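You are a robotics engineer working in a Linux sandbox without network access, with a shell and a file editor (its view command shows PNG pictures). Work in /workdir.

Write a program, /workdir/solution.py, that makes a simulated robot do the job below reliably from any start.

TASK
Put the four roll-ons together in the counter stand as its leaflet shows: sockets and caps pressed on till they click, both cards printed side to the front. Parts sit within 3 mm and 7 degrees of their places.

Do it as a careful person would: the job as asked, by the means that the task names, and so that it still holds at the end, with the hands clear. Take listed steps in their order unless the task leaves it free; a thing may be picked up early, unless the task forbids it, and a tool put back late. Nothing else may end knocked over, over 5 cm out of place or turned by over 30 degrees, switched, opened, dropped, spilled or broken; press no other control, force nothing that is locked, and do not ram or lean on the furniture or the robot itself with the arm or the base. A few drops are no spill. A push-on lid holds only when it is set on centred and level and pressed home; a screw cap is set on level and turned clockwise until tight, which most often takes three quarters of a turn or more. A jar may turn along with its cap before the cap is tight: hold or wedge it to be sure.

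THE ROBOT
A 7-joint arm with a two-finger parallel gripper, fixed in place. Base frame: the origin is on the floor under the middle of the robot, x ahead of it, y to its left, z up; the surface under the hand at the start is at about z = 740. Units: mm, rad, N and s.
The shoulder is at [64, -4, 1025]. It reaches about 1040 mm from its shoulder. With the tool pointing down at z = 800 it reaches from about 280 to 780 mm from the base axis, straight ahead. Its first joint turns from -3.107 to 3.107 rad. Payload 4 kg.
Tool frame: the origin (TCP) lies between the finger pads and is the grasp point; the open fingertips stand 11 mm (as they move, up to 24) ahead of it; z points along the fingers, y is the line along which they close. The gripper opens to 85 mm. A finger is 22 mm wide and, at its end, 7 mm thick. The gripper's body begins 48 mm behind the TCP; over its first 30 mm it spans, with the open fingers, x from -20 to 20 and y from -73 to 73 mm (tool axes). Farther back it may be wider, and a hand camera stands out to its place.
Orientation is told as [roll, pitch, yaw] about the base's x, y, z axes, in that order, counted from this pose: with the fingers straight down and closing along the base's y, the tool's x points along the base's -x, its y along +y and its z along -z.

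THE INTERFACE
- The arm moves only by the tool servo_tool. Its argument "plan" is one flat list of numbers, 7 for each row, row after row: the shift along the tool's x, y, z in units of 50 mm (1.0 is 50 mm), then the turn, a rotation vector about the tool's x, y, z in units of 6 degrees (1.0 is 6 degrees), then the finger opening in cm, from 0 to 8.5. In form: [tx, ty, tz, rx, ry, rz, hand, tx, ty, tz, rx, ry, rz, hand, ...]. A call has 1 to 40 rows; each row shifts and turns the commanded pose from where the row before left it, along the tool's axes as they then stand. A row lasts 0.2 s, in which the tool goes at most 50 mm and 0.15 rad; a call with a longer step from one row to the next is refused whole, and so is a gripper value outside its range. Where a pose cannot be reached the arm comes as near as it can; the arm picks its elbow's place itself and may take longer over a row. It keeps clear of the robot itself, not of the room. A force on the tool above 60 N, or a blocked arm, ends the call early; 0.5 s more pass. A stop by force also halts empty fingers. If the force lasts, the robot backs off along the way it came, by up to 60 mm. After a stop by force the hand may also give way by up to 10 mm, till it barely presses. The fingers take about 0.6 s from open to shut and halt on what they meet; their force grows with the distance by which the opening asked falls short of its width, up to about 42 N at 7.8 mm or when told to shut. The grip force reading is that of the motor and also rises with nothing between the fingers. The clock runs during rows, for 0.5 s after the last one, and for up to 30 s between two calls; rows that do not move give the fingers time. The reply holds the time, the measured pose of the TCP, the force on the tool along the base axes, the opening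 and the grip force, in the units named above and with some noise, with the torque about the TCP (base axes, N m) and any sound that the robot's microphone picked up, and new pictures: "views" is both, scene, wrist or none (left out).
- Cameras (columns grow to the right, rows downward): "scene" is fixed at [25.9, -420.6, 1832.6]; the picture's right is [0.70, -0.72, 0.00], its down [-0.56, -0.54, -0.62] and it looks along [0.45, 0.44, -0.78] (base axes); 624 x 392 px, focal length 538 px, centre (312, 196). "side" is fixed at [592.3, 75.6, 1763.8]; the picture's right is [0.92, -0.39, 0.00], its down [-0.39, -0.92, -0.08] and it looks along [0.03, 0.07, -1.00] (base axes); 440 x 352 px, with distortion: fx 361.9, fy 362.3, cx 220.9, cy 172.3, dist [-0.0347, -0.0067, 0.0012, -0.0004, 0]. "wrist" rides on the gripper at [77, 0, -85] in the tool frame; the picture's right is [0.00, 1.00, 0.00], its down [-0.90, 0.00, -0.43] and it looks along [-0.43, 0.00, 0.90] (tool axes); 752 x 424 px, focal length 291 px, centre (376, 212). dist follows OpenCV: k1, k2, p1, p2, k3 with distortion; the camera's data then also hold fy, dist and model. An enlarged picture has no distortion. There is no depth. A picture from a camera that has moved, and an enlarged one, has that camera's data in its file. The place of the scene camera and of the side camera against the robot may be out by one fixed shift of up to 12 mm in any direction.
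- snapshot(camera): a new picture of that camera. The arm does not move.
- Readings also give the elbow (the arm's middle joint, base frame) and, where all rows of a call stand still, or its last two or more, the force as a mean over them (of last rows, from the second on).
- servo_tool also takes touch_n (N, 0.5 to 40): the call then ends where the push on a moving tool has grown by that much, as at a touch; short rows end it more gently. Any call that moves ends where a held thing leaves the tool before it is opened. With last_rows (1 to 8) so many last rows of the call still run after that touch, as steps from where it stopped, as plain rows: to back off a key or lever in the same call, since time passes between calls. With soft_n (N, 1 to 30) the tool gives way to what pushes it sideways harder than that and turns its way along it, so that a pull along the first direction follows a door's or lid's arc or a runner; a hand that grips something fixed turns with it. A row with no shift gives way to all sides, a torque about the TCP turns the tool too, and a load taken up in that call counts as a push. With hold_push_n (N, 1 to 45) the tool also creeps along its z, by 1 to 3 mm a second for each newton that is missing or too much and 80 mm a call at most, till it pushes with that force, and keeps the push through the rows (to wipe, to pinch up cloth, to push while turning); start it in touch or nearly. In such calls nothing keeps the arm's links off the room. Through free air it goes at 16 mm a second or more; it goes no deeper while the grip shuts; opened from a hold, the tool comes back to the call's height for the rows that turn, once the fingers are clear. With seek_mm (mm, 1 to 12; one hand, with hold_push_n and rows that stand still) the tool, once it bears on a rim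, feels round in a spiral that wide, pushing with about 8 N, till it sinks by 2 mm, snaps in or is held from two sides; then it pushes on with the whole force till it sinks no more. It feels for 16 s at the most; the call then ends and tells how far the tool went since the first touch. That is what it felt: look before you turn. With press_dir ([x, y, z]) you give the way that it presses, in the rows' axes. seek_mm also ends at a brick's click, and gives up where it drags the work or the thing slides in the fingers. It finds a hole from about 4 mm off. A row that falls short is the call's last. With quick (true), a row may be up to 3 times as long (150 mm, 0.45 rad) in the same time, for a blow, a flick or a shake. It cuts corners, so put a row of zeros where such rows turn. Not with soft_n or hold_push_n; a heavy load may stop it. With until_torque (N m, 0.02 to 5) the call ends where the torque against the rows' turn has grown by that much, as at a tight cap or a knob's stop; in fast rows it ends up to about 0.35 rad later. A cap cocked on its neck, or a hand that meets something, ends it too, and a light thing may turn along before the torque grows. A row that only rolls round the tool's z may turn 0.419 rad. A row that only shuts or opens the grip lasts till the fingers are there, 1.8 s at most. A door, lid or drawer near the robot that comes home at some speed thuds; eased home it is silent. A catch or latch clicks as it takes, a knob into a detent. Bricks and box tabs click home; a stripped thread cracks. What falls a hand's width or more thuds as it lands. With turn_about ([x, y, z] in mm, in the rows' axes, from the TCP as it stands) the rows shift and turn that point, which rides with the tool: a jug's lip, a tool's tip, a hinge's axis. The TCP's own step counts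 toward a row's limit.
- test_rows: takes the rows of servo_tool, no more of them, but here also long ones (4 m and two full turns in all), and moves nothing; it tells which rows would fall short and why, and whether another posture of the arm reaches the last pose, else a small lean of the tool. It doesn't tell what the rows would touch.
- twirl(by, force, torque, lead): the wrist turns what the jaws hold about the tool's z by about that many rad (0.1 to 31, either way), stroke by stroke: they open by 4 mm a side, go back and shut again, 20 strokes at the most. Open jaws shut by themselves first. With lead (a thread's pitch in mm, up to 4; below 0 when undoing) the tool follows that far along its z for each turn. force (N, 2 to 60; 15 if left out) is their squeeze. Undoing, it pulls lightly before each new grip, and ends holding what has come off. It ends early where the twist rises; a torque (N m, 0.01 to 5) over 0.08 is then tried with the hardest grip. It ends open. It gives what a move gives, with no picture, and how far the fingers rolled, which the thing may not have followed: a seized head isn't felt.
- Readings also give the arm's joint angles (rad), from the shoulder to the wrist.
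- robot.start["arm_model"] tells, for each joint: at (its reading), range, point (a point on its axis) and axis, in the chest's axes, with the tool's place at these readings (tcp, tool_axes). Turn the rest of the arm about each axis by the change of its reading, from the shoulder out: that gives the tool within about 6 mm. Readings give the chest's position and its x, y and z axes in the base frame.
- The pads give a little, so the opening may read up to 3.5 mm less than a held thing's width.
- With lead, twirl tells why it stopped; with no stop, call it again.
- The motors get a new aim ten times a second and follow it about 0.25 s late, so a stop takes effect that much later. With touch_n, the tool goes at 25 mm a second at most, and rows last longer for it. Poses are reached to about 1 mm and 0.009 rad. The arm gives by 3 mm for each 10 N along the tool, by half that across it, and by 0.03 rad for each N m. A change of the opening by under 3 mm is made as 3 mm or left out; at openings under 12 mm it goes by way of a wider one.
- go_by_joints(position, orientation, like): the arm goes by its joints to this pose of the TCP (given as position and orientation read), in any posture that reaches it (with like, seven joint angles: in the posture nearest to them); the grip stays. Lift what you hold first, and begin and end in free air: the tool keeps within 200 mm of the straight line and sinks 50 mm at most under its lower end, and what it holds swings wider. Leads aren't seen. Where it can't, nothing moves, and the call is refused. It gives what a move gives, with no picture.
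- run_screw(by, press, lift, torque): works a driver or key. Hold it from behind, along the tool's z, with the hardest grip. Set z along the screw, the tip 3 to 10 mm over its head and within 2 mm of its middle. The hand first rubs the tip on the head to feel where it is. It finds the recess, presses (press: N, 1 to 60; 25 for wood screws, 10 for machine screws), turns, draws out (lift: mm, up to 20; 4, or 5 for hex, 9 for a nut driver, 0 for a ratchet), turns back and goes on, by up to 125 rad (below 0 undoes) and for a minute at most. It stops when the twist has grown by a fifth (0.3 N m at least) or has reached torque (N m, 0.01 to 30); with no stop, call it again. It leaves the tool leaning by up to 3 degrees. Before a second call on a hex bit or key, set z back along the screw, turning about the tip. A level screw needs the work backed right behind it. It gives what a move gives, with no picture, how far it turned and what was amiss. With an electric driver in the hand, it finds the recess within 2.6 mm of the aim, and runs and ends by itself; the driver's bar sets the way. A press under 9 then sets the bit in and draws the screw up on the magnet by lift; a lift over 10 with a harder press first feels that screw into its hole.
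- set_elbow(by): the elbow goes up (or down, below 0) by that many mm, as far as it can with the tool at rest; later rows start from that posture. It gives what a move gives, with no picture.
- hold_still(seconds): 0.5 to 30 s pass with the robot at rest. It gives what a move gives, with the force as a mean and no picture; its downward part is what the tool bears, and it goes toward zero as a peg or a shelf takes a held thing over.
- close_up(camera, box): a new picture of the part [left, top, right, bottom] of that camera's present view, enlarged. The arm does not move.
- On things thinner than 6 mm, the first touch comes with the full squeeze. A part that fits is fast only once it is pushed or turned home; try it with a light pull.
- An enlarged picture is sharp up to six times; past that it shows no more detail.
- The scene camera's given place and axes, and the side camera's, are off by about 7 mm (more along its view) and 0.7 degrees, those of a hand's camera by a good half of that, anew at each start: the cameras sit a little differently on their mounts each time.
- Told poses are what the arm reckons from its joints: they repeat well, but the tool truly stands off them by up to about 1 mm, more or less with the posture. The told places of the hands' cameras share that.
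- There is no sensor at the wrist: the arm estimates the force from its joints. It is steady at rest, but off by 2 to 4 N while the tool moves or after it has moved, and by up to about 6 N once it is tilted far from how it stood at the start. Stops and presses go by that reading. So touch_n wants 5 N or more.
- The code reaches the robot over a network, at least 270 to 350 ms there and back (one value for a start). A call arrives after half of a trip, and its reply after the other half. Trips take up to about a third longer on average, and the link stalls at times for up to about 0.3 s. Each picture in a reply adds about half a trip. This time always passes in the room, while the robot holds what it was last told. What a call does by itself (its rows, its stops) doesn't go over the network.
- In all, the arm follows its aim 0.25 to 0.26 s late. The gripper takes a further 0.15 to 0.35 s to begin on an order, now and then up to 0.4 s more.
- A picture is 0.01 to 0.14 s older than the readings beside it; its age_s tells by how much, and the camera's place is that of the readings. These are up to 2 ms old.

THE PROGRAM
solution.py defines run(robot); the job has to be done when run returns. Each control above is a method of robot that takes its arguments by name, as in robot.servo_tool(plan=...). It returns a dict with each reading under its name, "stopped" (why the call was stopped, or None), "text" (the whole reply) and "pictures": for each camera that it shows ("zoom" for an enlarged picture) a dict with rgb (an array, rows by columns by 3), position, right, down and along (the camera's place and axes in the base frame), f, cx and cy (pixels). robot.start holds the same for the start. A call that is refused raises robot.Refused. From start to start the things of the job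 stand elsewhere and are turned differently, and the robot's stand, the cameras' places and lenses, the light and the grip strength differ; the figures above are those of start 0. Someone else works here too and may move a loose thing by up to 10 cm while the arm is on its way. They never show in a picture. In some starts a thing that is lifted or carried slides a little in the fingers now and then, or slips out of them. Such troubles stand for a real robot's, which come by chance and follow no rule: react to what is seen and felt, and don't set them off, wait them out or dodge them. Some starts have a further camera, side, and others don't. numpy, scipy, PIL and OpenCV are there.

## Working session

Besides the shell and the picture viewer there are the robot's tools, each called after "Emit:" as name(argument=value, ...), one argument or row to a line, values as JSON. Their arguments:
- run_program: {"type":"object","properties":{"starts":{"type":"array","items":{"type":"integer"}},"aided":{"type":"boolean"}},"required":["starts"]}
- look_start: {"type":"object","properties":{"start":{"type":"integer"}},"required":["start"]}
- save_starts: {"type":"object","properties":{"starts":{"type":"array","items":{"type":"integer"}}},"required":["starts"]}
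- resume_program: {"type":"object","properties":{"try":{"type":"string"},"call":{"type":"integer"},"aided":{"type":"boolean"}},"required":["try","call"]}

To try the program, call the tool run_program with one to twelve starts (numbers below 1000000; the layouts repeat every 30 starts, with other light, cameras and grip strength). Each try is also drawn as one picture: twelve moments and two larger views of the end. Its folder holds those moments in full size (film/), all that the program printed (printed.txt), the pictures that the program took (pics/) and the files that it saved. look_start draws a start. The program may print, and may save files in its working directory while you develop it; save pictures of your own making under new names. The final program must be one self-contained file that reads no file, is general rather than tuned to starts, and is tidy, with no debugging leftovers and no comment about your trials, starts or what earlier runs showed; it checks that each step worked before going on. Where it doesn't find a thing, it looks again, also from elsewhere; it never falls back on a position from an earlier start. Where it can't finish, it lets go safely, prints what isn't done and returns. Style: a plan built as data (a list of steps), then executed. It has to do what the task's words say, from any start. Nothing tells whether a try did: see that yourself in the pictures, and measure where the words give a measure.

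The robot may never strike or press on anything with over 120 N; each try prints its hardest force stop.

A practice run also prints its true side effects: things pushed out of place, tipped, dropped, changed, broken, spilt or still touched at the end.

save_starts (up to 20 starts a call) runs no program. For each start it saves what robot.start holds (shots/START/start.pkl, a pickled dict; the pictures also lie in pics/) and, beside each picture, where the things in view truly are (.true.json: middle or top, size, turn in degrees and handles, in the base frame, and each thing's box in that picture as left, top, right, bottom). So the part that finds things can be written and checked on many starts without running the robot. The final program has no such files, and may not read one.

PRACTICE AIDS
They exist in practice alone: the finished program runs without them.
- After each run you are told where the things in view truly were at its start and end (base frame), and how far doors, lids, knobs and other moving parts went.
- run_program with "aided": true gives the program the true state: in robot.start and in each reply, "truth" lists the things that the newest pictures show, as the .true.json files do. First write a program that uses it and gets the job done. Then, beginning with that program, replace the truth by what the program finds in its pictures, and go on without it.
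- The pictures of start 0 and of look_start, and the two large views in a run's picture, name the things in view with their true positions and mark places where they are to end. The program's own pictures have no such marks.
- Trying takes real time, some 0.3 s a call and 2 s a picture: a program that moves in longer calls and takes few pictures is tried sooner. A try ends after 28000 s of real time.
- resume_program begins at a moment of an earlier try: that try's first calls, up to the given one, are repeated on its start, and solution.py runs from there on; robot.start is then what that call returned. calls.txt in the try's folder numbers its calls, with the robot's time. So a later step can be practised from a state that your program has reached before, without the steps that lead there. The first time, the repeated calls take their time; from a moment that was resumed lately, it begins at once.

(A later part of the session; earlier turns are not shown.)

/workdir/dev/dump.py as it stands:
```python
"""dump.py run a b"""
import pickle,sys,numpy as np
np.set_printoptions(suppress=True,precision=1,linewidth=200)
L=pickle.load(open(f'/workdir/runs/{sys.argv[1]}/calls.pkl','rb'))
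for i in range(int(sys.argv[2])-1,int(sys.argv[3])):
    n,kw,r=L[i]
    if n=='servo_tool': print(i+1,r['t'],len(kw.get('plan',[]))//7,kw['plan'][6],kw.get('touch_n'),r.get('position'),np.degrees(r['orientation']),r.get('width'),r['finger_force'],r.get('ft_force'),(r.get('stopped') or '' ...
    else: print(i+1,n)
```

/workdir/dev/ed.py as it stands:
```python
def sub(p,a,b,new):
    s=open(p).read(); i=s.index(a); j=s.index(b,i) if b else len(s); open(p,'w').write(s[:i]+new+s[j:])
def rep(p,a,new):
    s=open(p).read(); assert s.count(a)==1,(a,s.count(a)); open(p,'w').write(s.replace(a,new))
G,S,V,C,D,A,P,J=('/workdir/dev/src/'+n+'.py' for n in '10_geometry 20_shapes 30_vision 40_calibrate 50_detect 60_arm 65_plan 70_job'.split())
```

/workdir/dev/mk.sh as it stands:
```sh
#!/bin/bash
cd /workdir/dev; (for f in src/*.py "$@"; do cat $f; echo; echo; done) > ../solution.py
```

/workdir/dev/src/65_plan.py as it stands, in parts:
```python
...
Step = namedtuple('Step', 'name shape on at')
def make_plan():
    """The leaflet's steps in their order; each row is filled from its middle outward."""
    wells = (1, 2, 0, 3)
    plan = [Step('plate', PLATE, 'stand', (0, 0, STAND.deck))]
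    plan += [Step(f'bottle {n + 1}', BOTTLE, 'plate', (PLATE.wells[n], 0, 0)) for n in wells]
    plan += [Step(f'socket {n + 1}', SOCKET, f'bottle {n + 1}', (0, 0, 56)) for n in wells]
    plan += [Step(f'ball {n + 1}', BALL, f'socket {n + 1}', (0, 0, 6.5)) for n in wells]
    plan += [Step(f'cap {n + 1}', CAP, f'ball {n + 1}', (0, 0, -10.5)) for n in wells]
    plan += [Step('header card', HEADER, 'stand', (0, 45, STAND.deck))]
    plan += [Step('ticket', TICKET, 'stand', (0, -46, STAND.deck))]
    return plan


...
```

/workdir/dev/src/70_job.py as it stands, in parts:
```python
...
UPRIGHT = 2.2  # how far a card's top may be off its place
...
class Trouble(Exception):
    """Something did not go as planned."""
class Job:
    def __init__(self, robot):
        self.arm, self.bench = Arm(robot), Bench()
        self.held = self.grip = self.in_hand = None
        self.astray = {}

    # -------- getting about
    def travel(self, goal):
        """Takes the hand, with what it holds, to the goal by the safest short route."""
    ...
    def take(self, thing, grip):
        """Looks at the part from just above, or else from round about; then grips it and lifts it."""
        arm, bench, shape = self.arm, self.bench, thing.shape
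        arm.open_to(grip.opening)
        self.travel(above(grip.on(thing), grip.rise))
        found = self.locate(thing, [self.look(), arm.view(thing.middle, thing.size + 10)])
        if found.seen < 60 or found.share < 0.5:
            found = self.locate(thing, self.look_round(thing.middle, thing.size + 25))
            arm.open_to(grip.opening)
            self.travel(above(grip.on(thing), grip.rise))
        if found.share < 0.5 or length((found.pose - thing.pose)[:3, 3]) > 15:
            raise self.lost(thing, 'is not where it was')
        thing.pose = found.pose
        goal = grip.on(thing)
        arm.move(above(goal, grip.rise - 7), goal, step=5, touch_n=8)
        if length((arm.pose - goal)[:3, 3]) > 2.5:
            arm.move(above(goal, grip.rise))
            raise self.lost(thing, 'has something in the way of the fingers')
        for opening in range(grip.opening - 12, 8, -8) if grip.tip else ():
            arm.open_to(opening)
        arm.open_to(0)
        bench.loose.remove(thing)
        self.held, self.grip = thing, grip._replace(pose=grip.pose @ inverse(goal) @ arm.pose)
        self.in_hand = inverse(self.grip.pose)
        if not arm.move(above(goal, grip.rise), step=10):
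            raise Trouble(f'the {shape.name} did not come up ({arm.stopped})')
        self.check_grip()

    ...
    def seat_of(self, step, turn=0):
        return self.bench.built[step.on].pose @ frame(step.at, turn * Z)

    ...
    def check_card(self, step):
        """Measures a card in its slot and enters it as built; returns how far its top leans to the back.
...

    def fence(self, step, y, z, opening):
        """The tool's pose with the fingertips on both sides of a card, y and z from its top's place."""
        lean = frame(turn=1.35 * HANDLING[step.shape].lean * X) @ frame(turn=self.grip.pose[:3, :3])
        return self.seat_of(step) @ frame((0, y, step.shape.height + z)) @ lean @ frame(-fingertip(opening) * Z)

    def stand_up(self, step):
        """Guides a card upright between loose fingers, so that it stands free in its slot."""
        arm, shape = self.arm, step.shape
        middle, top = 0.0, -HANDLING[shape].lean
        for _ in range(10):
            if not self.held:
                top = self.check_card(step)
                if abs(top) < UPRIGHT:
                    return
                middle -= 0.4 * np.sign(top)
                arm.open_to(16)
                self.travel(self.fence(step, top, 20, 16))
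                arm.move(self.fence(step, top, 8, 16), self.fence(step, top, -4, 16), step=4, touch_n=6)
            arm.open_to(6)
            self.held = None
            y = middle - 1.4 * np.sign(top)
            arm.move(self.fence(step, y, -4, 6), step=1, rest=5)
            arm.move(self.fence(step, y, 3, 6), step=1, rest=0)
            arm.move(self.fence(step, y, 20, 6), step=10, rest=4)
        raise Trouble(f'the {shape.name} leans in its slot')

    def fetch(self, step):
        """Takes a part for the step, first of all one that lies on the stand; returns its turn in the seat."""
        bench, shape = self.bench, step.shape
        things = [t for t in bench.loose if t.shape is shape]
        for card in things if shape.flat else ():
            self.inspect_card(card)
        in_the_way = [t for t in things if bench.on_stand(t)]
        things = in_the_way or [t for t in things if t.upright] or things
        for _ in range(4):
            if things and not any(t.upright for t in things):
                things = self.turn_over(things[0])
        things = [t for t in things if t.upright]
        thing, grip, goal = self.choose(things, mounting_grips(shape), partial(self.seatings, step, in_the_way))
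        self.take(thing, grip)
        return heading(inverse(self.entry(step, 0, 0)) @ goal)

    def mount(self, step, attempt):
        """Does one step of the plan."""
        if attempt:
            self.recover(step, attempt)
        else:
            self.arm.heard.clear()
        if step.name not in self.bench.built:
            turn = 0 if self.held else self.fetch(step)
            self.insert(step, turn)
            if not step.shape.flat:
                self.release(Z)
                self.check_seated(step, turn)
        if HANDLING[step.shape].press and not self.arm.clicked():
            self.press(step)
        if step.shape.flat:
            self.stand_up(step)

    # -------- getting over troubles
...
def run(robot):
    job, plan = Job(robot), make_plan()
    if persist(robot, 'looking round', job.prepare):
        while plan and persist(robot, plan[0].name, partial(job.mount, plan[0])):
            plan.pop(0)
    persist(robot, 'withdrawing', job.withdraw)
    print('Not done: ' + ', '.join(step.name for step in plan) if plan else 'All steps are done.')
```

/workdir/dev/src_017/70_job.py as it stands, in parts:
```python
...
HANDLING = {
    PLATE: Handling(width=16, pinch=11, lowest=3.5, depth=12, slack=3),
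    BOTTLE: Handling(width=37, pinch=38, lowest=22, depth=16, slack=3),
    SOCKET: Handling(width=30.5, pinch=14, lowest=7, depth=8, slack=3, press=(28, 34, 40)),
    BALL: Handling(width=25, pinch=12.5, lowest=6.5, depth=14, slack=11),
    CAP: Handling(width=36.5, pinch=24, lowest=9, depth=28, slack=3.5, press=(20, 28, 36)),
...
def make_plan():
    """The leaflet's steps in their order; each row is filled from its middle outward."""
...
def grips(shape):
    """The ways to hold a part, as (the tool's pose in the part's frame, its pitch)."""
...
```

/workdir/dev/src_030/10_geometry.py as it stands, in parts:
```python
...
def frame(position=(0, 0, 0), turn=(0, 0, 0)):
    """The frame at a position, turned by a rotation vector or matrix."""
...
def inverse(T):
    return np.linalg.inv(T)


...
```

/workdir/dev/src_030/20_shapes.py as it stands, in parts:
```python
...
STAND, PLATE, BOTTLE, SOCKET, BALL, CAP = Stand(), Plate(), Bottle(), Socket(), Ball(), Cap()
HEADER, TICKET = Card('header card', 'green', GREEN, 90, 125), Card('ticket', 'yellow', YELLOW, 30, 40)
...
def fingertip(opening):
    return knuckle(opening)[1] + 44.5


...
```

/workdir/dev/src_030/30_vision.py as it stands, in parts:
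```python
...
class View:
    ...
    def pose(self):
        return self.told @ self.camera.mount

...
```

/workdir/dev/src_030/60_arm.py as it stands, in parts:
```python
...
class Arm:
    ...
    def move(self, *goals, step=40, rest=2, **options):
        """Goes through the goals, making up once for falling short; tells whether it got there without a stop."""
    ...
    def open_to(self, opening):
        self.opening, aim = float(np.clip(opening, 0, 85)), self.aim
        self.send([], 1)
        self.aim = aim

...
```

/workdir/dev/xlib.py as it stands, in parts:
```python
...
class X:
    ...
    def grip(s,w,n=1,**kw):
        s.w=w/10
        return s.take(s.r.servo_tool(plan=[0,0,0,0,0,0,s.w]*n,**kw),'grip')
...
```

```bash
cd /workdir; grep TRIAL runs/033_start67/notes.txt | awk '{printf "%s t0 %5s y %5s w %5s %5s wd %4s held %5s %5s  -> %5s %5s %s\n",$3,$4,$5,$6,$7,$8,$9,$10,$11,$12,($11*$11<4.8?"OK":"")}' | sort -s -k1,1; tail -2 runs/033_start67/notes.txt
```

```text
A t0   4.2 y  -0.2 w   0.5  -0.3 wd  5.2 held   0.2   0.0  ->   4.9  -0.8 
A t0   4.9 y   0.4 w   0.9   0.3 wd  6.0 held   2.4   2.3  ->  -0.4  -0.0 OK
A t0  -5.7 y   0.8 w   0.7   1.0 wd  6.0 held  -1.1   0.3  ->   0.2   0.0 OK
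A t0  -5.8 y  -0.8 w  -1.1  -1.1 wd  6.0 held  -2.8  -0.5  ->  -4.9   0.1 
A t0  -5.9 y   0.8 w   0.3   0.5 wd  6.0 held   1.7   1.9  ->  -0.1  -1.3 OK
A t0  -4.5 y   0.3 w   0.3   0.1 wd  6.0 held  -1.5  -0.2  ->   0.2  -0.9 OK
A t0  -6.3 y  -0.9 w  -1.0  -1.3 wd  6.0 held  -3.1  -0.1  ->  -6.3   0.3 
A t0   3.7 y   1.1 w   1.1   1.0 wd  6.0 held   2.6  -0.2  ->   3.0  -0.3 
A t0   6.4 y  -0.5 w  -1.1  -1.1 wd  6.0 held  -0.3  -0.4  ->  -0.5  -0.8 OK
A t0   5.4 y  -0.2 w  -0.6  -0.7 wd  6.0 held  -0.2  -0.4  ->   4.6  -0.7 
A t0  -4.8 y   0.6 w   0.7   0.2 wd  6.0 held   2.1   2.4  ->   4.7  -0.6 
A t0  -4.3 y  -1.0 w  -1.4  -1.1 wd  6.0 held  -3.0  -0.3  ->  -3.6  -0.2 
A t0   3.8 y  -0.1 w  -0.0  -0.7 wd  6.0 held   0.6   0.0  ->  -0.1  -0.8 OK
A t0  -9.0 y   0.7 w   0.9   0.5 wd  6.0 held  -0.5  -0.0  ->   0.5  -0.9 OK
A t0   4.6 y  -1.4 w  -1.4  -1.5 wd  6.0 held  -3.1  -0.8  ->  -3.0  -0.6 
A t0   6.5 y   0.1 w   1.0  -0.2 wd  6.0 held   2.2  -0.7  ->  -6.4   0.1 
A t0  -6.3 y   1.0 w   1.2   0.7 wd  6.0 held   2.5   0.7  ->   2.9  -0.5 
A t0  -5.2 y   0.9 w   0.7   0.8 wd  6.0 held   0.2   0.0  ->   3.8  -0.5 
B t0   4.9 y  -1.4 w  -1.5  -1.4 wd  4.4 held  -2.5  -0.3  ->   9.5  -1.0 
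B t0   7.0 y  -1.0 w  -1.0  -1.2 wd  4.0 held  -0.8  -0.0  ->   9.6  -1.0 
B t0  -5.8 y   0.3 w   0.4   0.0 wd  4.0 held   0.2   0.0  ->  -0.2   0.0 OK
B t0  -4.9 y  -0.1 w   0.2   0.0 wd  4.0 held  -0.0  -0.0  ->  -9.7   0.5 
B t0  -5.4 y  -0.4 w  -0.5  -0.2 wd  4.0 held  -0.3  -0.8  ->   0.3  -0.4 OK
B t0   4.6 y   0.5 w   0.9   0.4 wd  4.0 held   0.0  -0.0  ->  -0.6   0.9 OK
B t0  -6.3 y   0.5 w   0.5   0.3 wd  4.0 held  -0.5  -0.0  ->  -5.3   0.2 
B t0   3.0 y  -0.2 w  -0.5  -0.6 wd  4.0 held  -0.3  -0.0  ->   3.1  -0.4 
B t0   9.8 y  -0.4 w  -0.3  -0.5 wd  4.0 held  -0.5  -0.0  ->  -0.8   1.5 OK
B t0   4.6 y  -0.2 w   0.2  -0.4 wd  4.0 held   0.2   0.0  ->   9.4  -0.9 
B t0   4.7 y  -0.9 w  -0.3  -0.2 wd  4.0 held  -0.0  -0.9  ->  -4.6  -0.0 
B t0  -3.6 y   1.1 w   1.1   1.0 wd  4.0 held   0.3   0.0  ->   5.9  -0.5 
B t0  -5.2 y  -0.5 w  -0.4  -1.1 wd  4.0 held   0.0  -0.2  -> -10.2   0.3 
B t0  -6.1 y  -0.4 w  -0.6  -0.2 wd  4.0 held  -1.2  -0.0  ->   0.3  -0.0 OK
B t0  -3.0 y  -0.8 w  -1.3  -1.1 wd  4.0 held  -1.2  -0.0  ->   9.5  -0.9 
B t0  -6.4 y   0.4 w  -0.1   0.1 wd  4.0 held  -0.1   0.0  ->   5.0  -0.6 
B t0   2.9 y  -1.2 w  -0.6  -1.2 wd  4.0 held  -0.4  -0.0  ->  -8.4   0.1 
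B t0   3.8 y   0.6 w   1.5   0.4 wd  4.0 held   0.6   0.0  ->  -6.7   0.2 
C t0   9.5 y   0.8 w   0.9   0.1 wd  5.2 held   1.7   0.3  ->   9.7  -1.0 
C t0   9.6 y   0.1 w   0.9   0.4 wd  6.0 held   2.1   0.5  ->  -0.6  -0.0 OK
C t0   4.4 y  -0.9 w  -0.7  -0.3 wd  5.6 held  -0.1  -0.1  ->  -0.1  -0.5 OK
C t0  -9.7 y  -0.7 w  -0.4  -0.7 wd  6.0 held  -2.2  -0.0  -> -10.1   0.6 
C t0  -5.8 y   1.4 w   1.4   1.5 wd  5.2 held   2.2   0.3  ->  -0.3   0.6 OK
C t0   4.4 y  -1.4 w  -2.0  -1.5 wd  5.2 held  -3.3  -0.4  ->  -3.8  -0.2 
C t0  -5.3 y   0.9 w   0.7   0.6 wd  6.0 held   0.2   0.0  ->  -0.0  -0.0 OK
C t0   3.1 y  -0.0 w   0.1  -0.3 wd  6.0 held  -0.4  -0.0  ->  -0.5  -1.2 OK
C t0   4.8 y   0.5 w   0.7  -0.1 wd  6.0 held   2.4  -1.0  ->  -3.2  -0.4 
C t0   9.4 y  -0.8 w  -0.0  -1.0 wd  6.8 held   1.9   2.7  ->  -0.5   0.0 OK
C t0  -4.6 y  -0.7 w  -0.5  -0.7 wd  6.0 held  -2.3  -0.3  ->   0.0  -0.4 OK
C t0   5.9 y  -1.1 w  -0.9  -1.2 wd  6.0 held  -2.6  -0.8  ->  -2.5  -0.5 
C t0 -10.2 y  -1.2 w  -1.2  -1.0 wd  6.0 held   0.2   0.9  -> -10.1   0.5 
C t0   4.3 y   0.6 w   1.1   0.5 wd  6.8 held  -0.1  -0.0  ->  -0.0  -1.2 OK
C t0   9.5 y  -0.1 w  -0.8  -0.7 wd  6.4 held  -0.1  -0.1  ->  -0.1  -0.2 OK
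C t0   5.0 y   1.1 w   0.9   0.4 wd  6.0 held   2.2   0.6  ->  -0.3   1.0 OK
C t0  -8.4 y   0.6 w   0.9   0.7 wd  6.4 held   0.2   0.0  ->   0.1   0.0 OK
C t0  -6.7 y   1.0 w   1.5   1.0 wd  6.0 held   0.3   0.0  ->   0.1  -1.5 OK
D t0   9.7 y  -1.4 w  -1.2  -1.9 wd 14.0 held   4.1  -0.6  ->   4.9  -0.5 
D t0  -4.4 y   0.3 w   0.1  -0.5 wd 14.0 held   0.1  -0.2  ->   0.3  -0.2 OK
D t0  -5.4 y  -0.4 w  -1.1  -0.8 wd 14.0 held  -0.3  -0.5  ->  -0.3   0.0 OK
D t0 -10.1 y  -0.5 w  -0.6  -0.6 wd 14.0 held  -6.6   0.3  ->  -5.9   0.3 
D t0  -4.8 y   1.4 w   0.9   0.9 wd 14.0 held  -0.1  -0.0  ->  -0.4   1.0 OK
D t0  -3.8 y   0.2 w  -0.7   0.2 wd 14.0 held  -6.7   0.1  ->  -6.3  -0.0 
D t0  -6.1 y   0.5 w  -0.3   0.3 wd 14.0 held   0.1  -0.3  ->   0.0   0.0 OK
D t0   4.5 y   1.0 w   1.1   0.8 wd 14.0 held   6.6  -0.7  ->   6.4  -1.0 
D t0  -3.2 y   1.1 w   1.1   1.5 wd 14.0 held   5.3  -0.5  ->   5.4  -0.6 
D t0  -5.7 y   1.0 w   1.0   1.0 wd 14.0 held  -4.8   0.5  ->  -4.8   0.3 
D t0  -6.0 y   1.0 w   1.1   1.4 wd 14.0 held  -0.2  -0.0  ->  -0.2  -0.0 OK
D t0  -2.5 y   1.2 w   1.0   1.2 wd 14.0 held   3.8  -0.5  ->   3.8  -0.7 
D t0 -10.1 y   0.5 w   0.5   0.2 wd 14.0 held  -5.5   0.3  ->  -9.0   0.3 
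D t0   5.3 y  -1.0 w  -0.7  -0.9 wd 14.0 held   4.5  -0.5  ->   4.6  -0.8 
D t0   7.9 y  -1.2 w  -0.9  -1.5 wd 14.0 held   4.2  -1.1  ->   6.5  -0.6 
D t0  -6.4 y   1.3 w   1.0   1.1 wd 14.0 held  -4.8   0.5  ->  -6.3   0.2 
D t0   4.1 y   0.5 w   1.2   0.2 wd 14.0 held  -4.9   0.2  ->  -5.2   0.2 
D t0  -5.7 y   1.0 w   1.5   1.1 wd 14.0 held   4.2  -0.5  ->   4.1  -0.7 
 866 TRIAL D -5.7 1.0 1.5 1.1 14.0 4.2 -0.5 4.1 -0.7
 866 end, real 1223 cpu 22
```

```bash
cd /workdir/dev; python3 - <<'E'
from ed import *
sub(J,'    def fence(self','    def fetch(self','''    def fence(self, step, y, z, opening):
        """The tool's pose with the fingertips on both sides of a card, y and z from its top's place."""
        lean = frame(turn=1.35 * HANDLING[step.shape].lean * X) @ frame(turn=self.grips[step.shape].pose[:3, :3])
        return self.seat_of(step) @ frame((0, y, step.shape.height + z)) @ lean @ frame(-fingertip(opening) * Z)

    def stand_up(self, step):
        """Guides a card upright between loose fingers, so that it stands free in its slot.

        The ticket is nudged a little past upright; the tall header card is pinched and set right.
        """
        arm, shape = self.arm, step.shape
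        depth, past = (10, 0) if shape is HEADER else (4, 1.4)
        middle, top = 0.0, -HANDLING[shape].lean
        for _ in range(10):
            if not self.held:
                top = self.check_card(step)
                if abs(top) < UPRIGHT:
                    return
                middle -= 0.3 * past * np.sign(top)
                arm.open_to(16)
                self.travel(self.fence(step, top, 20, 16))
                arm.move(self.fence(step, top, 8, 16), self.fence(step, top, -depth, 16), step=4, touch_n=6)
                if shape is HEADER:
                    arm.open_to(0)
                    arm.move(self.fence(step, 0, -depth, 0), step=1)
            arm.open_to(6)
            self.held = None
            y = middle - past * np.sign(top)
            arm.move(self.fence(step, y, -4, 6), step=1, rest=5)
            arm.move(self.fence(step, y, 6, 6), step=1, rest=0)
            arm.move(self.fence(step, y, 20, 6), step=7, rest=4)
        raise Trouble(f'the {shape.name} leans in its slot')

''')
rep(J,'''        if step.shape.flat:
            self.stand_up(step)
''','''        for card in reversed(make_plan()):
            if card.shape.flat and card.name in self.bench.built:
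                self.stand_up(card)
''')
rep(J,'''        self.astray = {}
''','''        self.grips, self.astray = {}, {}
''')
rep(J,'''        self.in_hand = inverse(self.grip.pose)
''','''        self.grips[shape], self.in_hand = grip, inverse(self.grip.pose)
''')
E
grep -n "grips\b" src/70_job.py
```

```text
17:        self.grips, self.astray = {}, {}
127:    def choose(self, things, grips, placings):
133:        for grip, thing in itertools.product(sorted(grips, key=lambda g: g.cost), things):
185:        """Looks at the part from just above, or else from round about; then grips it and lifts it."""
207:        self.grips[shape], self.in_hand = grip, inverse(self.grip.pose)
330:        lean = frame(turn=1.35 * HANDLING[step.shape].lean * X) @ frame(turn=self.grips[step.shape].pose[:3, :3])
373:        thing, grip, goal = self.choose(things, mounting_grips(shape), partial(self.seatings, step, in_the_way))
423:        _, grip, goal = self.choose([thing], turning_grips(thing), partial(self.restings, thing, self.bench.free_spots(thing)))
```

```bash
cd /workdir/dev; python3 - <<'E'
from ed import *
rep(J,'''        for card in reversed(make_plan()):
            if card.shape.flat and card.name in self.bench.built:
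                self.stand_up(card)
''','''        if step.shape.flat:
            self.stand_up(step)
''')
rep(P,'''    """The leaflet's steps in their order; each row is filled from its middle outward."""
''','''    """The leaflet's steps in their order; each row is filled from its middle outward.

    The header card tips easily, so its step comes again at the end as a check.
    """
''')
rep(P,'''    plan += [Step('header card', HEADER, 'stand', (0, 45, STAND.deck))]
    plan += [Step('ticket', TICKET, 'stand', (0, -46, STAND.deck))]
    return plan
''','''    header = Step('header card', HEADER, 'stand', (0, 45, STAND.deck))
    return plan + [header, Step('ticket', TICKET, 'stand', (0, -46, STAND.deck)), header]
''')
rep(J,"""', '.join(step.name for step in plan)""","""', '.join(dict.fromkeys(step.name for step in plan))""")
E
./mk.sh dbg.py; python3 lint.py
```

```text
undefined []
unused ['_', 'os', 'truth']
  local edges {'eye'}
self attrs unknown []
```

Emit:
run_program(
  starts=[68,70,71,72,51,52,97,92],
)

```text
start 68: the program ran to its end; ended at 928 s after 462 calls; force stops 0; side effects: none; picture: runs/034_start68/film.png
truly, at the start (base frame, mm): wooden counter stand middle [615.0, 170.0, 756.0], turned -90.0 degrees; green well plate middle [425.0, 71.0, 748.0], turned 91.0 degrees; green header card middle [606.0, 525.0, 810.0], turned -2.0 degrees; yellow ticket middle [472.0, 528.0, 768.0], turned -2.0 degrees; brown roll-on bottle middle [425.0, 422.0, 772.0], turned 56.0 degrees; white roller ball middle [337.0, 173.0, 752.0], turned 60.0 degrees; brown roll-on bottle middle [397.0, 358.0, 772.0], turned 2.0 degrees; white roller ball middle [461.0, -157.0, 752.0], turned 127.0 degrees; brown roll-on bottle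 middle [492.0, 437.0, 772.0], turned 160.0 degrees; white roller ball middle [733.0, 235.0, 752.0], turned 63.0 degrees; brown roll-on bottle middle [496.0, 118.0, 772.0], turned -110.0 degrees; white roller ball middle [495.0, 11.0, 752.0], turned -120.0 degrees; white ball socket middle [469.0, 331.0, 750.0], turned 109.0 degrees; orange cap middle [398.0, -97.0, 760.0], turned -81.0 degrees; white ball socket middle [526.0, 326.0, 750.0], turned -95.0 degrees; orange cap middle [557.0, -89.0, 760.0], turned -119.0 degrees
truly, at the end (base frame, mm): wooden counter stand middle [615.0, 170.0, 756.0], turned -90.0 degrees; green well plate middle [615.0, 171.0, 764.0], turned 90.0 degrees; green header card middle [660.0, 171.0, 818.0], turned -90.0 degrees; yellow ticket middle [569.0, 171.0, 776.0], turned -90.0 degrees; brown roll-on bottle middle [615.0, 90.0, 788.0], turned 55.0 degrees; white roller ball middle [615.0, 197.0, 831.0], turned 54.0 degrees; brown roll-on bottle middle [615.0, 197.0, 788.0], turned 17.0 degrees; white roller ball middle [616.0, 145.0, 831.0], turned 163.0 degrees; brown roll-on bottle middle [616.0, 252.0, 788.0], turned 161.0 degrees; white roller ball middle [616.0, 253.0, 831.0], turned 38.0 degrees; brown roll-on bottle middle [616.0, 144.0, 788.0], turned -110.0 degrees; white roller ball middle [616.0, 90.0, 831.0], turned -147.0 degrees; white ball socket middle [616.0, 252.0, 822.0], turned 110.0 degrees; orange cap middle [615.0, 90.0, 828.0], turned -84.0 degrees; white ball socket middle [615.0, 90.0, 822.0], turned -95.0 degrees; orange cap middle [615.0, 197.0, 828.0], turned -119.0 degrees
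All steps are done.

start 70: the program ran to its end; ended at 1205 s after 590 calls; force stops 0; side effects: none; picture: runs/034_start70/film.png
truly, at the start (base frame, mm): wooden counter stand middle [608.0, 21.0, 756.0], turned -85.0 degrees; green well plate middle [488.0, 21.0, 748.0], turned -88.0 degrees; green header card middle [615.0, 344.0, 810.0], turned 8.0 degrees; yellow ticket middle [483.0, 323.0, 768.0], turned 8.0 degrees; brown roll-on bottle middle [311.0, 229.0, 772.0], turned -126.0 degrees; white roller ball middle [366.0, 0.0, 752.0], turned -95.0 degrees; brown roll-on bottle middle [791.0, 301.0, 772.0], turned 106.0 degrees; white roller ball middle [390.0, -79.0, 752.0], turned 88.0 degrees; brown roll-on bottle middle [423.0, 248.0, 772.0], turned -65.0 degrees; white roller ball middle [411.0, 98.0, 752.0], turned 99.0 degrees; brown roll-on bottle middle [594.0, 414.0, 772.0], turned 72.0 degrees; white roller ball middle [711.0, 94.0, 752.0], turned -40.0 degrees; white ball socket middle [510.0, 208.0, 750.0], turned -97.0 degrees; orange cap middle [359.0, -154.0, 760.0], turned -111.0 degrees; white ball socket middle [560.0, 248.0, 750.0], turned -96.0 degrees; orange cap middle [471.0, -237.0, 760.0], turned -84.0 degrees
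truly, at the end (base frame, mm): wooden counter stand middle [608.0, 21.0, 756.0], turned -85.0 degrees; green well plate middle [609.0, 22.0, 764.0], turned -85.0 degrees; green header card middle [652.0, 26.0, 818.0], turned -85.0 degrees; yellow ticket middle [562.0, 17.0, 776.0], turned -85.0 degrees; brown roll-on bottle middle [607.0, 49.0, 788.0], turned -115.0 degrees; brown roll-on bottle middle [616.0, -59.0, 788.0], turned 157.0 degrees; white roller ball middle [611.0, -5.0, 831.0], turned 94.0 degrees; brown roll-on bottle middle [611.0, -6.0, 788.0], turned -60.0 degrees; white roller ball middle [607.0, 49.0, 831.0], turned 91.0 degrees; brown roll-on bottle middle [602.0, 102.0, 788.0], turned 78.0 degrees; white roller ball middle [602.0, 102.0, 831.0], turned -50.0 degrees; white ball socket middle [611.0, -6.0, 822.0], turned -93.0 degrees; orange cap middle [607.0, 49.0, 828.0], turned -106.0 degrees; white ball socket middle [607.0, 49.0, 822.0], turned -93.0 degrees; orange cap middle [611.0, -6.0, 828.0], turned -79.0 degrees; white ball socket middle [616.0, -59.0, 822.0], turned -1.0 degrees
cap 1: the hand did not get where it was sent (stopped in row 6: the held thing left the tool; the commanded pose is now the measured one)
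ticket: the ticket did not come up (stopped in row 6: the held thing left the tool; the commanded pose is now the measured one)
All steps are done.

start 71: the program ran to its end; ended at 967 s after 470 calls; force stops 0; side effects: none; picture: runs/034_start71/film.png
truly, at the start (base frame, mm): wooden counter stand middle [609.0, -55.0, 756.0], turned -91.0 degrees; green well plate middle [372.0, 26.0, 748.0], turned -163.0 degrees; green header card middle [726.0, 300.0, 810.0], turned -13.0 degrees; yellow ticket middle [595.0, 328.0, 768.0], turned -13.0 degrees; brown roll-on bottle middle [735.0, 103.0, 772.0], turned 104.0 degrees; white roller ball middle [445.0, -351.0, 752.0], turned 68.0 degrees; brown roll-on bottle middle [412.0, 153.0, 772.0], turned -61.0 degrees; white roller ball middle [486.0, -297.0, 752.0], turned 167.0 degrees; brown roll-on bottle middle [732.0, -46.0, 772.0], turned 179.0 degrees; white roller ball middle [430.0, -97.0, 752.0], turned 90.0 degrees; brown roll-on bottle middle [729.0, 28.0, 772.0], turned 135.0 degrees; white roller ball middle [402.0, -154.0, 752.0], turned 53.0 degrees; white ball socket middle [480.0, 175.0, 750.0], turned -81.0 degrees; orange cap middle [428.0, -216.0, 760.0], turned -115.0 degrees; white ball socket middle [535.0, 145.0, 750.0], turned 115.0 degrees; orange cap middle [554.0, -287.0, 760.0], turned -147.0 degrees
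truly, at the end (base frame, mm): wooden counter stand middle [609.0, -55.0, 756.0], turned -91.0 degrees; green well plate middle [609.0, -55.0, 764.0], turned -91.0 degrees; green header card middle [654.0, -55.0, 818.0], turned -91.0 degrees; yellow ticket middle [563.0, -53.0, 776.0], turned -91.0 degrees; brown roll-on bottle middle [610.0, -28.0, 788.0], turned 88.0 degrees; white roller ball middle [609.0, -28.0, 831.0], turned 66.0 degrees; brown roll-on bottle middle [609.0, -82.0, 788.0], turned -62.0 degrees; white roller ball middle [611.0, 26.0, 831.0], turned 178.0 degrees; brown roll-on bottle middle [607.0, -136.0, 788.0], turned -152.0 degrees; white roller ball middle [609.0, -83.0, 831.0], turned 97.0 degrees; brown roll-on bottle middle [611.0, 26.0, 788.0], turned 104.0 degrees; white roller ball middle [607.0, -136.0, 831.0], turned 52.0 degrees; white ball socket middle [611.0, 26.0, 822.0], turned -83.0 degrees; orange cap middle [607.0, -136.0, 828.0], turned -85.0 degrees; white ball socket middle [607.0, -136.0, 822.0], turned 112.0 degrees; orange cap middle [609.0, -82.0, 828.0], turned -148.0 degrees
All steps are done.

start 72: the program ran to its end; ended at 1001 s after 482 calls; force stops 0; side effects: none; picture: runs/034_start72/film.png
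truly, at the start (base frame, mm): wooden counter stand middle [611.0, -24.0, 756.0], turned -89.0 degrees; green well plate middle [356.0, -78.0, 748.0], turned -12.0 degrees; green header card middle [719.0, 336.0, 810.0], turned 7.0 degrees; yellow ticket middle [586.0, 317.0, 768.0], turned 7.0 degrees; brown roll-on bottle middle [556.0, 227.0, 772.0], turned -19.0 degrees; white roller ball middle [826.0, -324.0, 752.0], turned 154.0 degrees; brown roll-on bottle middle [437.0, 273.0, 772.0], turned -56.0 degrees; white roller ball middle [381.0, -171.0, 752.0], turned 107.0 degrees; brown roll-on bottle middle [308.0, 299.0, 772.0], turned -133.0 degrees; white roller ball middle [709.0, -17.0, 752.0], turned -40.0 degrees; brown roll-on bottle middle [757.0, 241.0, 772.0], turned -110.0 degrees; white roller ball middle [484.0, -425.0, 752.0], turned -155.0 degrees; white ball socket middle [436.0, 104.0, 750.0], turned 98.0 degrees; orange cap middle [507.0, -296.0, 760.0], turned -80.0 degrees; white ball socket middle [514.0, 140.0, 750.0], turned -76.0 degrees; orange cap middle [566.0, -317.0, 760.0], turned -76.0 degrees
truly, at the end (base frame, mm): wooden counter stand middle [611.0, -24.0, 756.0], turned -89.0 degrees; green well plate middle [611.0, -24.0, 764.0], turned -89.0 degrees; green header card middle [656.0, -24.0, 818.0], turned -89.0 degrees; yellow ticket middle [566.0, -25.0, 776.0], turned -89.0 degrees; brown roll-on bottle middle [611.0, 3.0, 788.0], turned -18.0 degrees; white roller ball middle [610.0, 57.0, 831.0], turned 136.0 degrees; brown roll-on bottle middle [613.0, -106.0, 788.0], turned -55.0 degrees; white roller ball middle [613.0, -52.0, 831.0], turned 104.0 degrees; brown roll-on bottle middle [612.0, -52.0, 788.0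], turned -133.0 degrees; white roller ball middle [612.0, -106.0, 831.0], turned -40.0 degrees; brown roll-on bottle middle [611.0, 57.0, 788.0], turned -140.0 degrees; white roller ball middle [612.0, 3.0, 831.0], turned -154.0 degrees; white ball socket middle [613.0, -106.0, 822.0], turned 99.0 degrees; orange cap middle [611.0, 3.0, 828.0], turned -78.0 degrees; white ball socket middle [611.0, 3.0, 822.0], turned -76.0 degrees; orange cap middle [613.0, -106.0, 828.0], turned -74.0 degrees
All steps are done.

start 51: the program ran to its end; ended at 914 s after 459 calls; force stops 0; side effects: none; picture: runs/034_start51/film.png
truly, at the start (base frame, mm): wooden counter stand middle [611.0, 171.0, 756.0], turned 89.0 degrees; green well plate middle [481.0, 180.0, 748.0], turned -88.0 degrees; green header card middle [609.0, 528.0, 810.0], turned -4.0 degrees; yellow ticket middle [475.0, 534.0, 768.0], turned -4.0 degrees; brown roll-on bottle middle [386.0, 256.0, 772.0], turned -25.0 degrees; white roller ball middle [540.0, 146.0, 752.0], turned 79.0 degrees; brown roll-on bottle middle [638.0, 455.0, 772.0], turned -56.0 degrees; white roller ball middle [752.0, 57.0, 752.0], turned -169.0 degrees; brown roll-on bottle middle [776.0, 496.0, 772.0], turned 31.0 degrees; white roller ball middle [698.0, -113.0, 752.0], turned 85.0 degrees; brown roll-on bottle middle [710.0, 110.0, 772.0], turned -75.0 degrees; white roller ball middle [825.0, -85.0, 752.0], turned -5.0 degrees; white ball socket middle [412.0, 328.0, 750.0], turned -85.0 degrees; orange cap middle [357.0, 8.0, 760.0], turned -93.0 degrees; white ball socket middle [508.0, 367.0, 750.0], turned -67.0 degrees; orange cap middle [579.0, -128.0, 760.0], turned 163.0 degrees
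truly, at the end (base frame, mm): wooden counter stand middle [611.0, 171.0, 756.0], turned 89.0 degrees; green well plate middle [611.0, 171.0, 764.0], turned -91.0 degrees; green header card middle [566.0, 172.0, 818.0], turned 88.0 degrees; yellow ticket middle [657.0, 170.0, 776.0], turned 89.0 degrees; brown roll-on bottle middle [610.0, 144.0, 788.0], turned -24.0 degrees; white roller ball middle [610.0, 144.0, 831.0], turned 129.0 degrees; brown roll-on bottle middle [609.0, 90.0, 788.0], turned -27.0 degrees; white roller ball middle [613.0, 253.0, 831.0], turned -144.0 degrees; brown roll-on bottle middle [613.0, 253.0, 788.0], turned -105.0 degrees; brown roll-on bottle middle [612.0, 198.0, 788.0], turned -152.0 degrees; white roller ball middle [609.0, 90.0, 831.0], turned -6.0 degrees; white ball socket middle [613.0, 253.0, 822.0], turned -86.0 degrees; orange cap middle [610.0, 144.0, 828.0], turned -91.0 degrees; white ball socket middle [610.0, 144.0, 822.0], turned -65.0 degrees; orange cap middle [613.0, 253.0, 828.0], turned 161.0 degrees; white ball socket middle [609.0, 90.0, 822.0], turned 79.0 degrees
All steps are done.

start 52: the program ran to its end; ended at 987 s after 466 calls; force stops 0; side effects: none; picture: runs/034_start52/film.png
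truly, at the start (base frame, mm): wooden counter stand middle [615.0, 70.0, 756.0], turned -90.0 degrees; green well plate middle [339.0, -5.0, 748.0], turned -69.0 degrees; green header card middle [648.0, 418.0, 810.0], turned 0.0 degrees; yellow ticket middle [514.0, 415.0, 768.0], turned 0.0 degrees; brown roll-on bottle middle [712.0, 180.0, 772.0], turned 122.0 degrees; white roller ball middle [525.0, -43.0, 752.0], turned 94.0 degrees; brown roll-on bottle middle [416.0, 260.0, 772.0], turned -6.0 degrees; white roller ball middle [482.0, 89.0, 752.0], turned -132.0 degrees; brown roll-on bottle middle [497.0, 181.0, 772.0], turned -109.0 degrees; white roller ball middle [455.0, -158.0, 752.0], turned -62.0 degrees; brown roll-on bottle middle [658.0, 471.0, 772.0], turned 87.0 degrees; white roller ball middle [714.0, -26.0, 752.0], turned -18.0 degrees; white ball socket middle [500.0, 273.0, 750.0], turned -74.0 degrees; orange cap middle [500.0, -228.0, 760.0], turned -126.0 degrees; white ball socket middle [586.0, 230.0, 750.0], turned -84.0 degrees; orange cap middle [579.0, -240.0, 760.0], turned -77.0 degrees
truly, at the end (base frame, mm): wooden counter stand middle [615.0, 70.0, 756.0], turned -90.0 degrees; green well plate middle [616.0, 70.0, 764.0], turned -90.0 degrees; green header card middle [660.0, 71.0, 818.0], turned -90.0 degrees; yellow ticket middle [569.0, 70.0, 776.0], turned -90.0 degrees; brown roll-on bottle middle [616.0, -11.0, 788.0], turned 152.0 degrees; white roller ball middle [616.0, -11.0, 831.0], turned 122.0 degrees; brown roll-on bottle middle [616.0, 43.0, 788.0], turned -7.0 degrees; white roller ball middle [616.0, 43.0, 831.0], turned -121.0 degrees; brown roll-on bottle middle [616.0, 98.0, 788.0], turned -108.0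 degrees; white roller ball middle [616.0, 97.0, 831.0], turned -72.0 degrees; brown roll-on bottle middle [617.0, 151.0, 788.0], turned 87.0 degrees; white roller ball middle [617.0, 151.0, 831.0], turned -4.0 degrees; white ball socket middle [616.0, -11.0, 822.0], turned -74.0 degrees; orange cap middle [616.0, 43.0, 828.0], turned -126.0 degrees; white ball socket middle [616.0, 98.0, 822.0], turned -83.0 degrees; orange cap middle [617.0, 151.0, 828.0], turned -76.0 degrees
All steps are done.

start 97: the program ran to its end; ended at 1190 s after 582 calls; force stops 0; side effects: none; picture: runs/034_start97/film.png
truly, at the start (base frame, mm): wooden counter stand middle [600.0, 45.0, 756.0], turned -92.0 degrees; green well plate middle [495.0, 70.0, 748.0], turned -90.0 degrees; green header card middle [743.0, 432.0, 810.0], turned -7.0 degrees; yellow ticket middle [609.0, 446.0, 768.0], turned -7.0 degrees; brown roll-on bottle middle [366.0, 242.0, 772.0], turned 108.0 degrees; white roller ball middle [365.0, 45.0, 752.0], turned -56.0 degrees; brown roll-on bottle middle [362.0, 112.0, 772.0], turned -86.0 degrees; white roller ball middle [705.0, 28.0, 752.0], turned -111.0 degrees; brown roll-on bottle middle [934.0, 275.0, 772.0], turned 76.0 degrees; white roller ball middle [583.0, -209.0, 752.0], turned 75.0 degrees; brown roll-on bottle middle [703.0, 102.0, 772.0], turned 67.0 degrees; white roller ball middle [815.0, -296.0, 752.0], turned 174.0 degrees; white ball socket middle [471.0, 234.0, 750.0], turned -114.0 degrees; orange cap middle [416.0, -102.0, 760.0], turned -108.0 degrees; white ball socket middle [590.0, 263.0, 750.0], turned -76.0 degrees; orange cap middle [503.0, -226.0, 760.0], turned -77.0 degrees
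truly, at the end (base frame, mm): wooden counter stand middle [600.0, 45.0, 756.0], turned -92.0 degrees; green well plate middle [601.0, 45.0, 764.0], turned -91.0 degrees; green header card middle [646.0, 44.0, 818.0], turned -92.0 degrees; yellow ticket middle [555.0, 45.0, 776.0], turned -92.0 degrees; brown roll-on bottle middle [601.0, 18.0, 788.0], turned 107.0 degrees; white roller ball middle [600.0, 18.0, 831.0], turned -57.0 degrees; brown roll-on bottle middle [601.0, 72.0, 788.0], turned -87.0 degrees; white roller ball middle [599.0, -37.0, 831.0], turned -119.0 degrees; brown roll-on bottle middle [602.0, 126.0, 788.0], turned 45.0 degrees; white roller ball middle [601.0, 72.0, 831.0], turned 58.0 degrees; brown roll-on bottle middle [599.0, -37.0, 788.0], turned 100.0 degrees; white roller ball middle [602.0, 126.0, 831.0], turned 174.0 degrees; white ball socket middle [599.0, -37.0, 822.0], turned -115.0 degrees; orange cap middle [601.0, 18.0, 828.0], turned -109.0 degrees; white ball socket middle [601.0, 18.0, 822.0], turned -77.0 degrees; orange cap middle [601.0, 72.0, 828.0], turned -78.0 degrees
bottle 1: the bottle did not come up (stopped in row 7: the held thing left the tool; the commanded pose is now the measured one)
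header card: the header card rests on a corner
All steps are done.

start 92: the program ran to its end; ended at 1451 s after 623 calls; force stops 0; side effects: none; picture: runs/034_start92/film.png
truly, at the start (base frame, mm): wooden counter stand middle [610.0, 38.0, 756.0], turned -88.0 degrees; green well plate middle [374.0, -32.0, 748.0], turned -8.0 degrees; green header card middle [604.0, 379.0, 810.0], turned -1.0 degrees; yellow ticket middle [470.0, 378.0, 768.0], turned -1.0 degrees; brown roll-on bottle middle [529.0, 280.0, 772.0], turned 162.0 degrees; white roller ball middle [433.0, -272.0, 752.0], turned -19.0 degrees; brown roll-on bottle middle [441.0, 90.0, 772.0], turned 139.0 degrees; white roller ball middle [483.0, -115.0, 752.0], turned 169.0 degrees; brown roll-on bottle middle [719.0, 122.0, 772.0], turned -96.0 degrees; white roller ball middle [712.0, -14.0, 752.0], turned -136.0 degrees; brown roll-on bottle middle [786.0, 269.0, 772.0], turned -117.0 degrees; white roller ball middle [796.0, -288.0, 752.0], turned -164.0 degrees; white ball socket middle [507.0, 220.0, 750.0], turned -97.0 degrees; orange cap middle [494.0, -250.0, 760.0], turned -99.0 degrees; white ball socket middle [590.0, 232.0, 750.0], turned -95.0 degrees; orange cap middle [571.0, -292.0, 760.0], turned -77.0 degrees
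truly, at the end (base frame, mm): wooden counter stand middle [610.0, 38.0, 756.0], turned -88.0 degrees; green well plate middle [610.0, 39.0, 764.0], turned -88.0 degrees; green header card middle [604.0, 379.0, 810.0], turned -1.0 degrees; yellow ticket middle [470.0, 378.0, 768.0], turned -1.0 degrees; brown roll-on bottle middle [611.0, 12.0, 788.0], turned 165.0 degrees; white roller ball middle [433.0, -272.0, 752.0], turned -19.0 degrees; brown roll-on bottle middle [608.0, 66.0, 788.0], turned 141.0 degrees; white roller ball middle [483.0, -115.0, 752.0], turned 169.0 degrees; brown roll-on bottle middle [721.0, 180.0, 758.0], turned 35.0 degrees; white roller ball middle [712.0, -14.0, 752.0], turned -136.0 degrees; brown roll-on bottle middle [613.0, -41.0, 788.0], turned -40.0 degrees; white roller ball middle [796.0, -288.0, 752.0], turned -164.0 degrees; white ball socket middle [507.0, 220.0, 750.0], turned -97.0 degrees; orange cap middle [494.0, -250.0, 760.0], turned -99.0 degrees; white ball socket middle [590.0, 232.0, 750.0], turned -95.0 degrees; orange cap middle [571.0, -292.0, 760.0], turned -77.0 degrees
bottle 1: the bottle did not come up (stopped in row 8: the held thing left the tool; the commanded pose is now the measured one)
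bottle 4: no such part can be reached
bottle 4: no such part can be reached
bottle 4: no such part can be reached
bottle 4: no such part can be reached
bottle 4: no such part can be reached
bottle 4: no such part can be reached
Not done: bottle 4, socket 2, socket 3, socket 1, socket 4, ball 2, ball 3, ball 1, ball 4, cap 2, cap 3, cap 1, cap 4, header card, ticket
```

```bash
cd /workdir; python3 dev/digest.py 034 | tr -d "'" | sed 's/; the commanded pose is now the measured one//g' | cut -c1-700; awk '$1>=85 && $1<=260' runs/034_start92/notes.txt | cut -c1-200 | grep -v "travel\|stand 0"; ls runs/034_start92/*.pk
```

```text
034_start51 real 963 cpu 92 press {26: 4, 20: 4} gaps {headercard: [-2.7], ticket: [-0.3]} tops {headercard: [-0.3, -0.5, -0.6, 0.1], ticket: [-0.4, -0.1]}
    
034_start52 real 1008 cpu 113 press {26: 4, 20: 4} gaps {headercard: [2.0], ticket: [-0.1]} tops {headercard: [-0.0, -0.3, 0.5, 0.0], ticket: [0.4, 0.5]}
    30:lookinground travel 36.8; 110:bottle4 found 0.0
034_start68 real 923 cpu 81 press {26: 4, 20: 4} gaps {headercard: [-1.6], ticket: [0.7]} tops {headercard: [-0.2, -0.2, 0.5, 0.1], ticket: [-1.1, -0.5]}
    284:ball4 light 1.0
034_start70 real 1233 cpu 139 press {26: 4, 20: 2} gaps {bottle1: [14.8, 0.1], headercard: [0.2], ticket#1: [0.7]} tops {headercard: [-0.1, -0.5, 0.1, -0.4], ticket#1: [-0.6, -0.4]}
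    92:bottle1 found 0.59; 168:socket3 {stopped: stopped in row 2: the held thing left the tool}; 214:socket4 {stopped: stopped in row 2: the held thing left the tool}; 331:cap1 {heard: thud, stopped: stopped in row 6: the held thing left the tool; the commanded pose is now the me; 331:cap1 TROUBLE the hand did not get where it was sent (stopped in row 6: the held thing left the tool); 391:cap4 choose 42.2; 514:ticket {stopped: stopped in row 6: the held thing left the tool}; 514:ticket TROUBLE the ticket did not come up (stopped in row 6: the held thing left the tool)
034_start71 real 929 cpu 88 press {26: 4, 20: 4} gaps {headercard: [3.5], ticket: [-1.1]} tops {headercard: [0.1, -0.3, 0.9, 0.4], ticket: [-5.7, 0.8, 0.7]}
    
034_start72 real 952 cpu 81 press {26: 4, 20: 3} gaps {headercard: [-0.2], ticket: [10.0, -0.2]} tops {headercard: [0.2, -0.2, 0.9, 0.6], ticket: [-5.8, -5.8, 1.0, 1.1]}
    29:lookinground travel 68.0; 195:socket1 {stopped: stopped in row 3: the held thing left the tool}
034_start92 real 1318 cpu 332 press {} gaps {bottle1#1: [15.1, 15.2, 15.3, 1.5]} tops {}
    96:bottle1 {stopped: stopped in row 8: the held thing left the tool}; 96:bottle1 TROUBLE the bottle did not come up (stopped in row 8: the held thing left the tool); 175:bottle1#1 seated 0.07; 182:bottle1#1 seated 0.1; 225:bottle4 TROUBLE no such part can be reached; 261:bottle4#1 seated 0.09; 305:bottle4#1 TROUBLE no such part can be reached; 342:bottle4#2 seated 0.09; 384:bottle4#2 TROUBLE no such part can be reached; 421:bottle4#3 seated 0.09; 459:bottle4#3 TROUBLE no such part can be reached; 496:bottle4#4 seated 0.08; 541:bottle4#4 TROUBLE no such part can be reached; 578:bottle4#5 seated 0.09; 621:bottle4#5 TROUBLE no such part can be reached
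034_start97 real 1194 cpu 137 press {26: 4, 20: 4} gaps {headercard: [4.2], headercard#1: [-0.1], ticket: [-0.2]} tops {headercard: [-0.9, -0.9, 0.6, 0.3], headercard#1: [-0.3, -0.4], ticket: [0.5, 0.8]}
    97:bottle1 {stopped: stopped in row 7: the held thing left the tool}; 97:bottle1 TROUBLE the bottle did not come up (stopped in row 7: the held thing left the tool); 191:socket2 {stopped: stopped in row 3: the held thing left the tool}; 466:headercard TROUBLE the header card rests on a corner
  86 gap -0.2 [0.1 0.4]
  89 seated 0.85 154 [-0.3  0.8  0. ] [0. 0. 0.]
  89 ==== bottle 1 0
  89 choose 4.0 [719.3 123.9 741. ] [-315.     7.1    7.1] 37 0
  93 found 0.91 432 [-0.2  0.2  0. ]
  96    !! 227.2 [719.3, 123.8, 842.7] 26.0 {'stopped': 'stopped in row 8: the held thing left the tool; the commanded pose is now the measured one'}
  96 TROUBLE the bottle did not come up (stopped in row 8: the held thing left the tool; the commanded pose is now the measured one)
  96 ==== bottle 1 1
 126 follow 0.89 2952 [ 0.3 -0.1]
 126    unsure socket [716.1 187.1 751. ] 0.22 1104 [ 1.4 -2.9  0. ]
 126 stock 14 [440.9 994.1 767.4] [('ba', 434, -272), ('ba', 484, -115), ('ba', 712, -12), ('ba', 797, -287), ('bo', 787, 271), ('ca', 495, -250), ('ca', 572, -291), ('ca', 636, -262), ('ca', 722, -22
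 126    stray bottle 0.74 [744. 212. 753.]
 126    stray bottle 0.65 [716. 180. 765.]
 126    stray bottle 0.42 [ 780. -184.  765.]
 126    stray bottle 0.36 [780. 144. 781.]
 126    stray bottle 0.34 [ 820. -204.  801.]
 133        0.24 683 -0.3 [736.6 203.5 760.7] [0.48, 0.26, -0.84]
 133        0.23 688 -0.3 [740.7 202.5 758.2] [0.27, 0.37, -0.89]
 133        0.22 779 -0.4 [742.5 200.8 755.5] [0.19, 0.49, -0.85]
 141        0.22 791 -0.4 [715.9 185.1 766.4] [0.1, 0.11, -0.99]
 141        0.21 697 -0.5 [735.1 197.4 761.1] [0.38, 0.57, -0.73]
 141        0.2 809 -0.5 [730.9 202.1 761.7] [0.6, 0.38, -0.71]
 151        0.16 762 -0.8 [ 793.2 -185.6  773. ] [-0.15, 0.98, 0.1]
 151        0.15 767 -0.8 [ 797.3 -185.1  767.6] [0.0, -0.41, -0.91]
 151        0.15 705 -0.8 [ 795.9 -190.4  765.8] [0.09, 0.18, -0.98]
 160        0.14 653 -0.8 [788.8 140.7 770.3] [-0.26, -0.01, 0.97]
 160        0.13 780 -0.9 [789.7 157.  796.1] [0.96, 0.07, 0.28]
 160        0.12 861 -1.0 [792.6 162.4 786.4] [-0.96, -0.05, -0.27]
 168        0.15 699 -0.8 [ 815.7 -189.1  788.1] [0.61, 0.26, -0.75]
 168        0.14 668 -0.8 [ 821.2 -188.9  787.7] [-0.18, 0.55, 0.81]
 168        0.12 804 -0.9 [ 814.9 -192.6  783. ] [0.8, -0.6, 0.07]
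 175 seated 0.07 606 [ 0.3 -0.4 -0.4] [ 0.  0. -0.]
 182 seated 0.1 608 [-0.1  0.2  0.3] [ 0.  0. -0.]
 189        0.2 690 -0.5 [613.6 -40.7 788.7] [0.03, -0.04, -1.0]
 189        0.17 497 -0.6 [616.3 -41.5 765.7] [0.11, 0.0, 0.99]
 189        0.15 767 -0.8 [608.1 -73.7 850.2] [0.8, 0.56, -0.2]
 196        0.2 482 -0.5 [604.7 120.8 758.2] [0.16, -0.03, 0.99]
 196        0.2 482 -0.5 [604.7 120.8 758.2] [0.16, -0.03, 0.99]
 196        0.19 690 -0.6 [606.9 119.  787. ] [-0.01, 0.13, -0.99]
 196 choose 4.7 [786.5 271.  741. ] [-195.    14.5   -3.9] 37 0
 200 found 0.76 242 [-0.2 -0.2  0. ]
 204 grip 0.81 166 [ 0.3  0.1 -0. ] [0.1 0.2 0. ] [81, 79, 80, 32]
 208 grip 0.76 119 [ 0.2  0.2 -0.5] [-0.  -4.4 -0. ] [76, 80, 80, 30]
 210 gap 15.1 [ 0.1 -0.5]
 212 grip 0.73 120 [ 0.2  0.2 -0.5] [-0.  -4.3 -0. ] [73, 78, 78, 23]
 214 gap 15.2 [0.3 0. ]
 216 grip 0.73 121 [ 0.2  0.1 -0.5] [-0.1 -4.3 -0. ] [73, 76, 77, 25]
 218 gap 15.3 [1.2 0.3]
 220 grip 0.75 120 [ 0.2  0.2 -0.4] [-0.1 -4.4 -0. ] [75, 79, 78, 34]
 222 gap 1.5 [-1.9 -0.2]
 225 seated 0.78 123 [ 0.1 -0.4 -2.5] [ 0.  0. -0.]
 225 ==== bottle 4 0
 225 TROUBLE no such part can be reached
 225 ==== bottle 4 1
 254 follow 0.9 2928 [-0.8 -0.4]
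 254 stock 13 [440.9 994.7 770.4] [('ba', 434, -272), ('ba', 484, -115), ('ba', 712, -12), ('ba', 797, -287), ('ca', 495, -250), ('ca', 572, -291), ('ca', 636, -262), ('ca', 722, -227), ('he', 604, 37
 254    stray bottle 0.67 [744. 212. 753.]
 254    stray bottle 0.59 [716. 180. 765.]
 254    stray bottle 0.4 [ 780. -184.  765.]
 254    stray bottle 0.39 [604. 116. 773.]
 254    stray bottle 0.34 [228. 156. 773.]
runs/034_start92/state_225_trouble.pk
runs/034_start92/state_305_trouble.pk
runs/034_start92/state_384_trouble.pk
runs/034_start92/state_459_trouble.pk
runs/034_start92/state_541_trouble.pk
runs/034_start92/state_621_trouble.pk
runs/034_start92/state_96_trouble.pk
```

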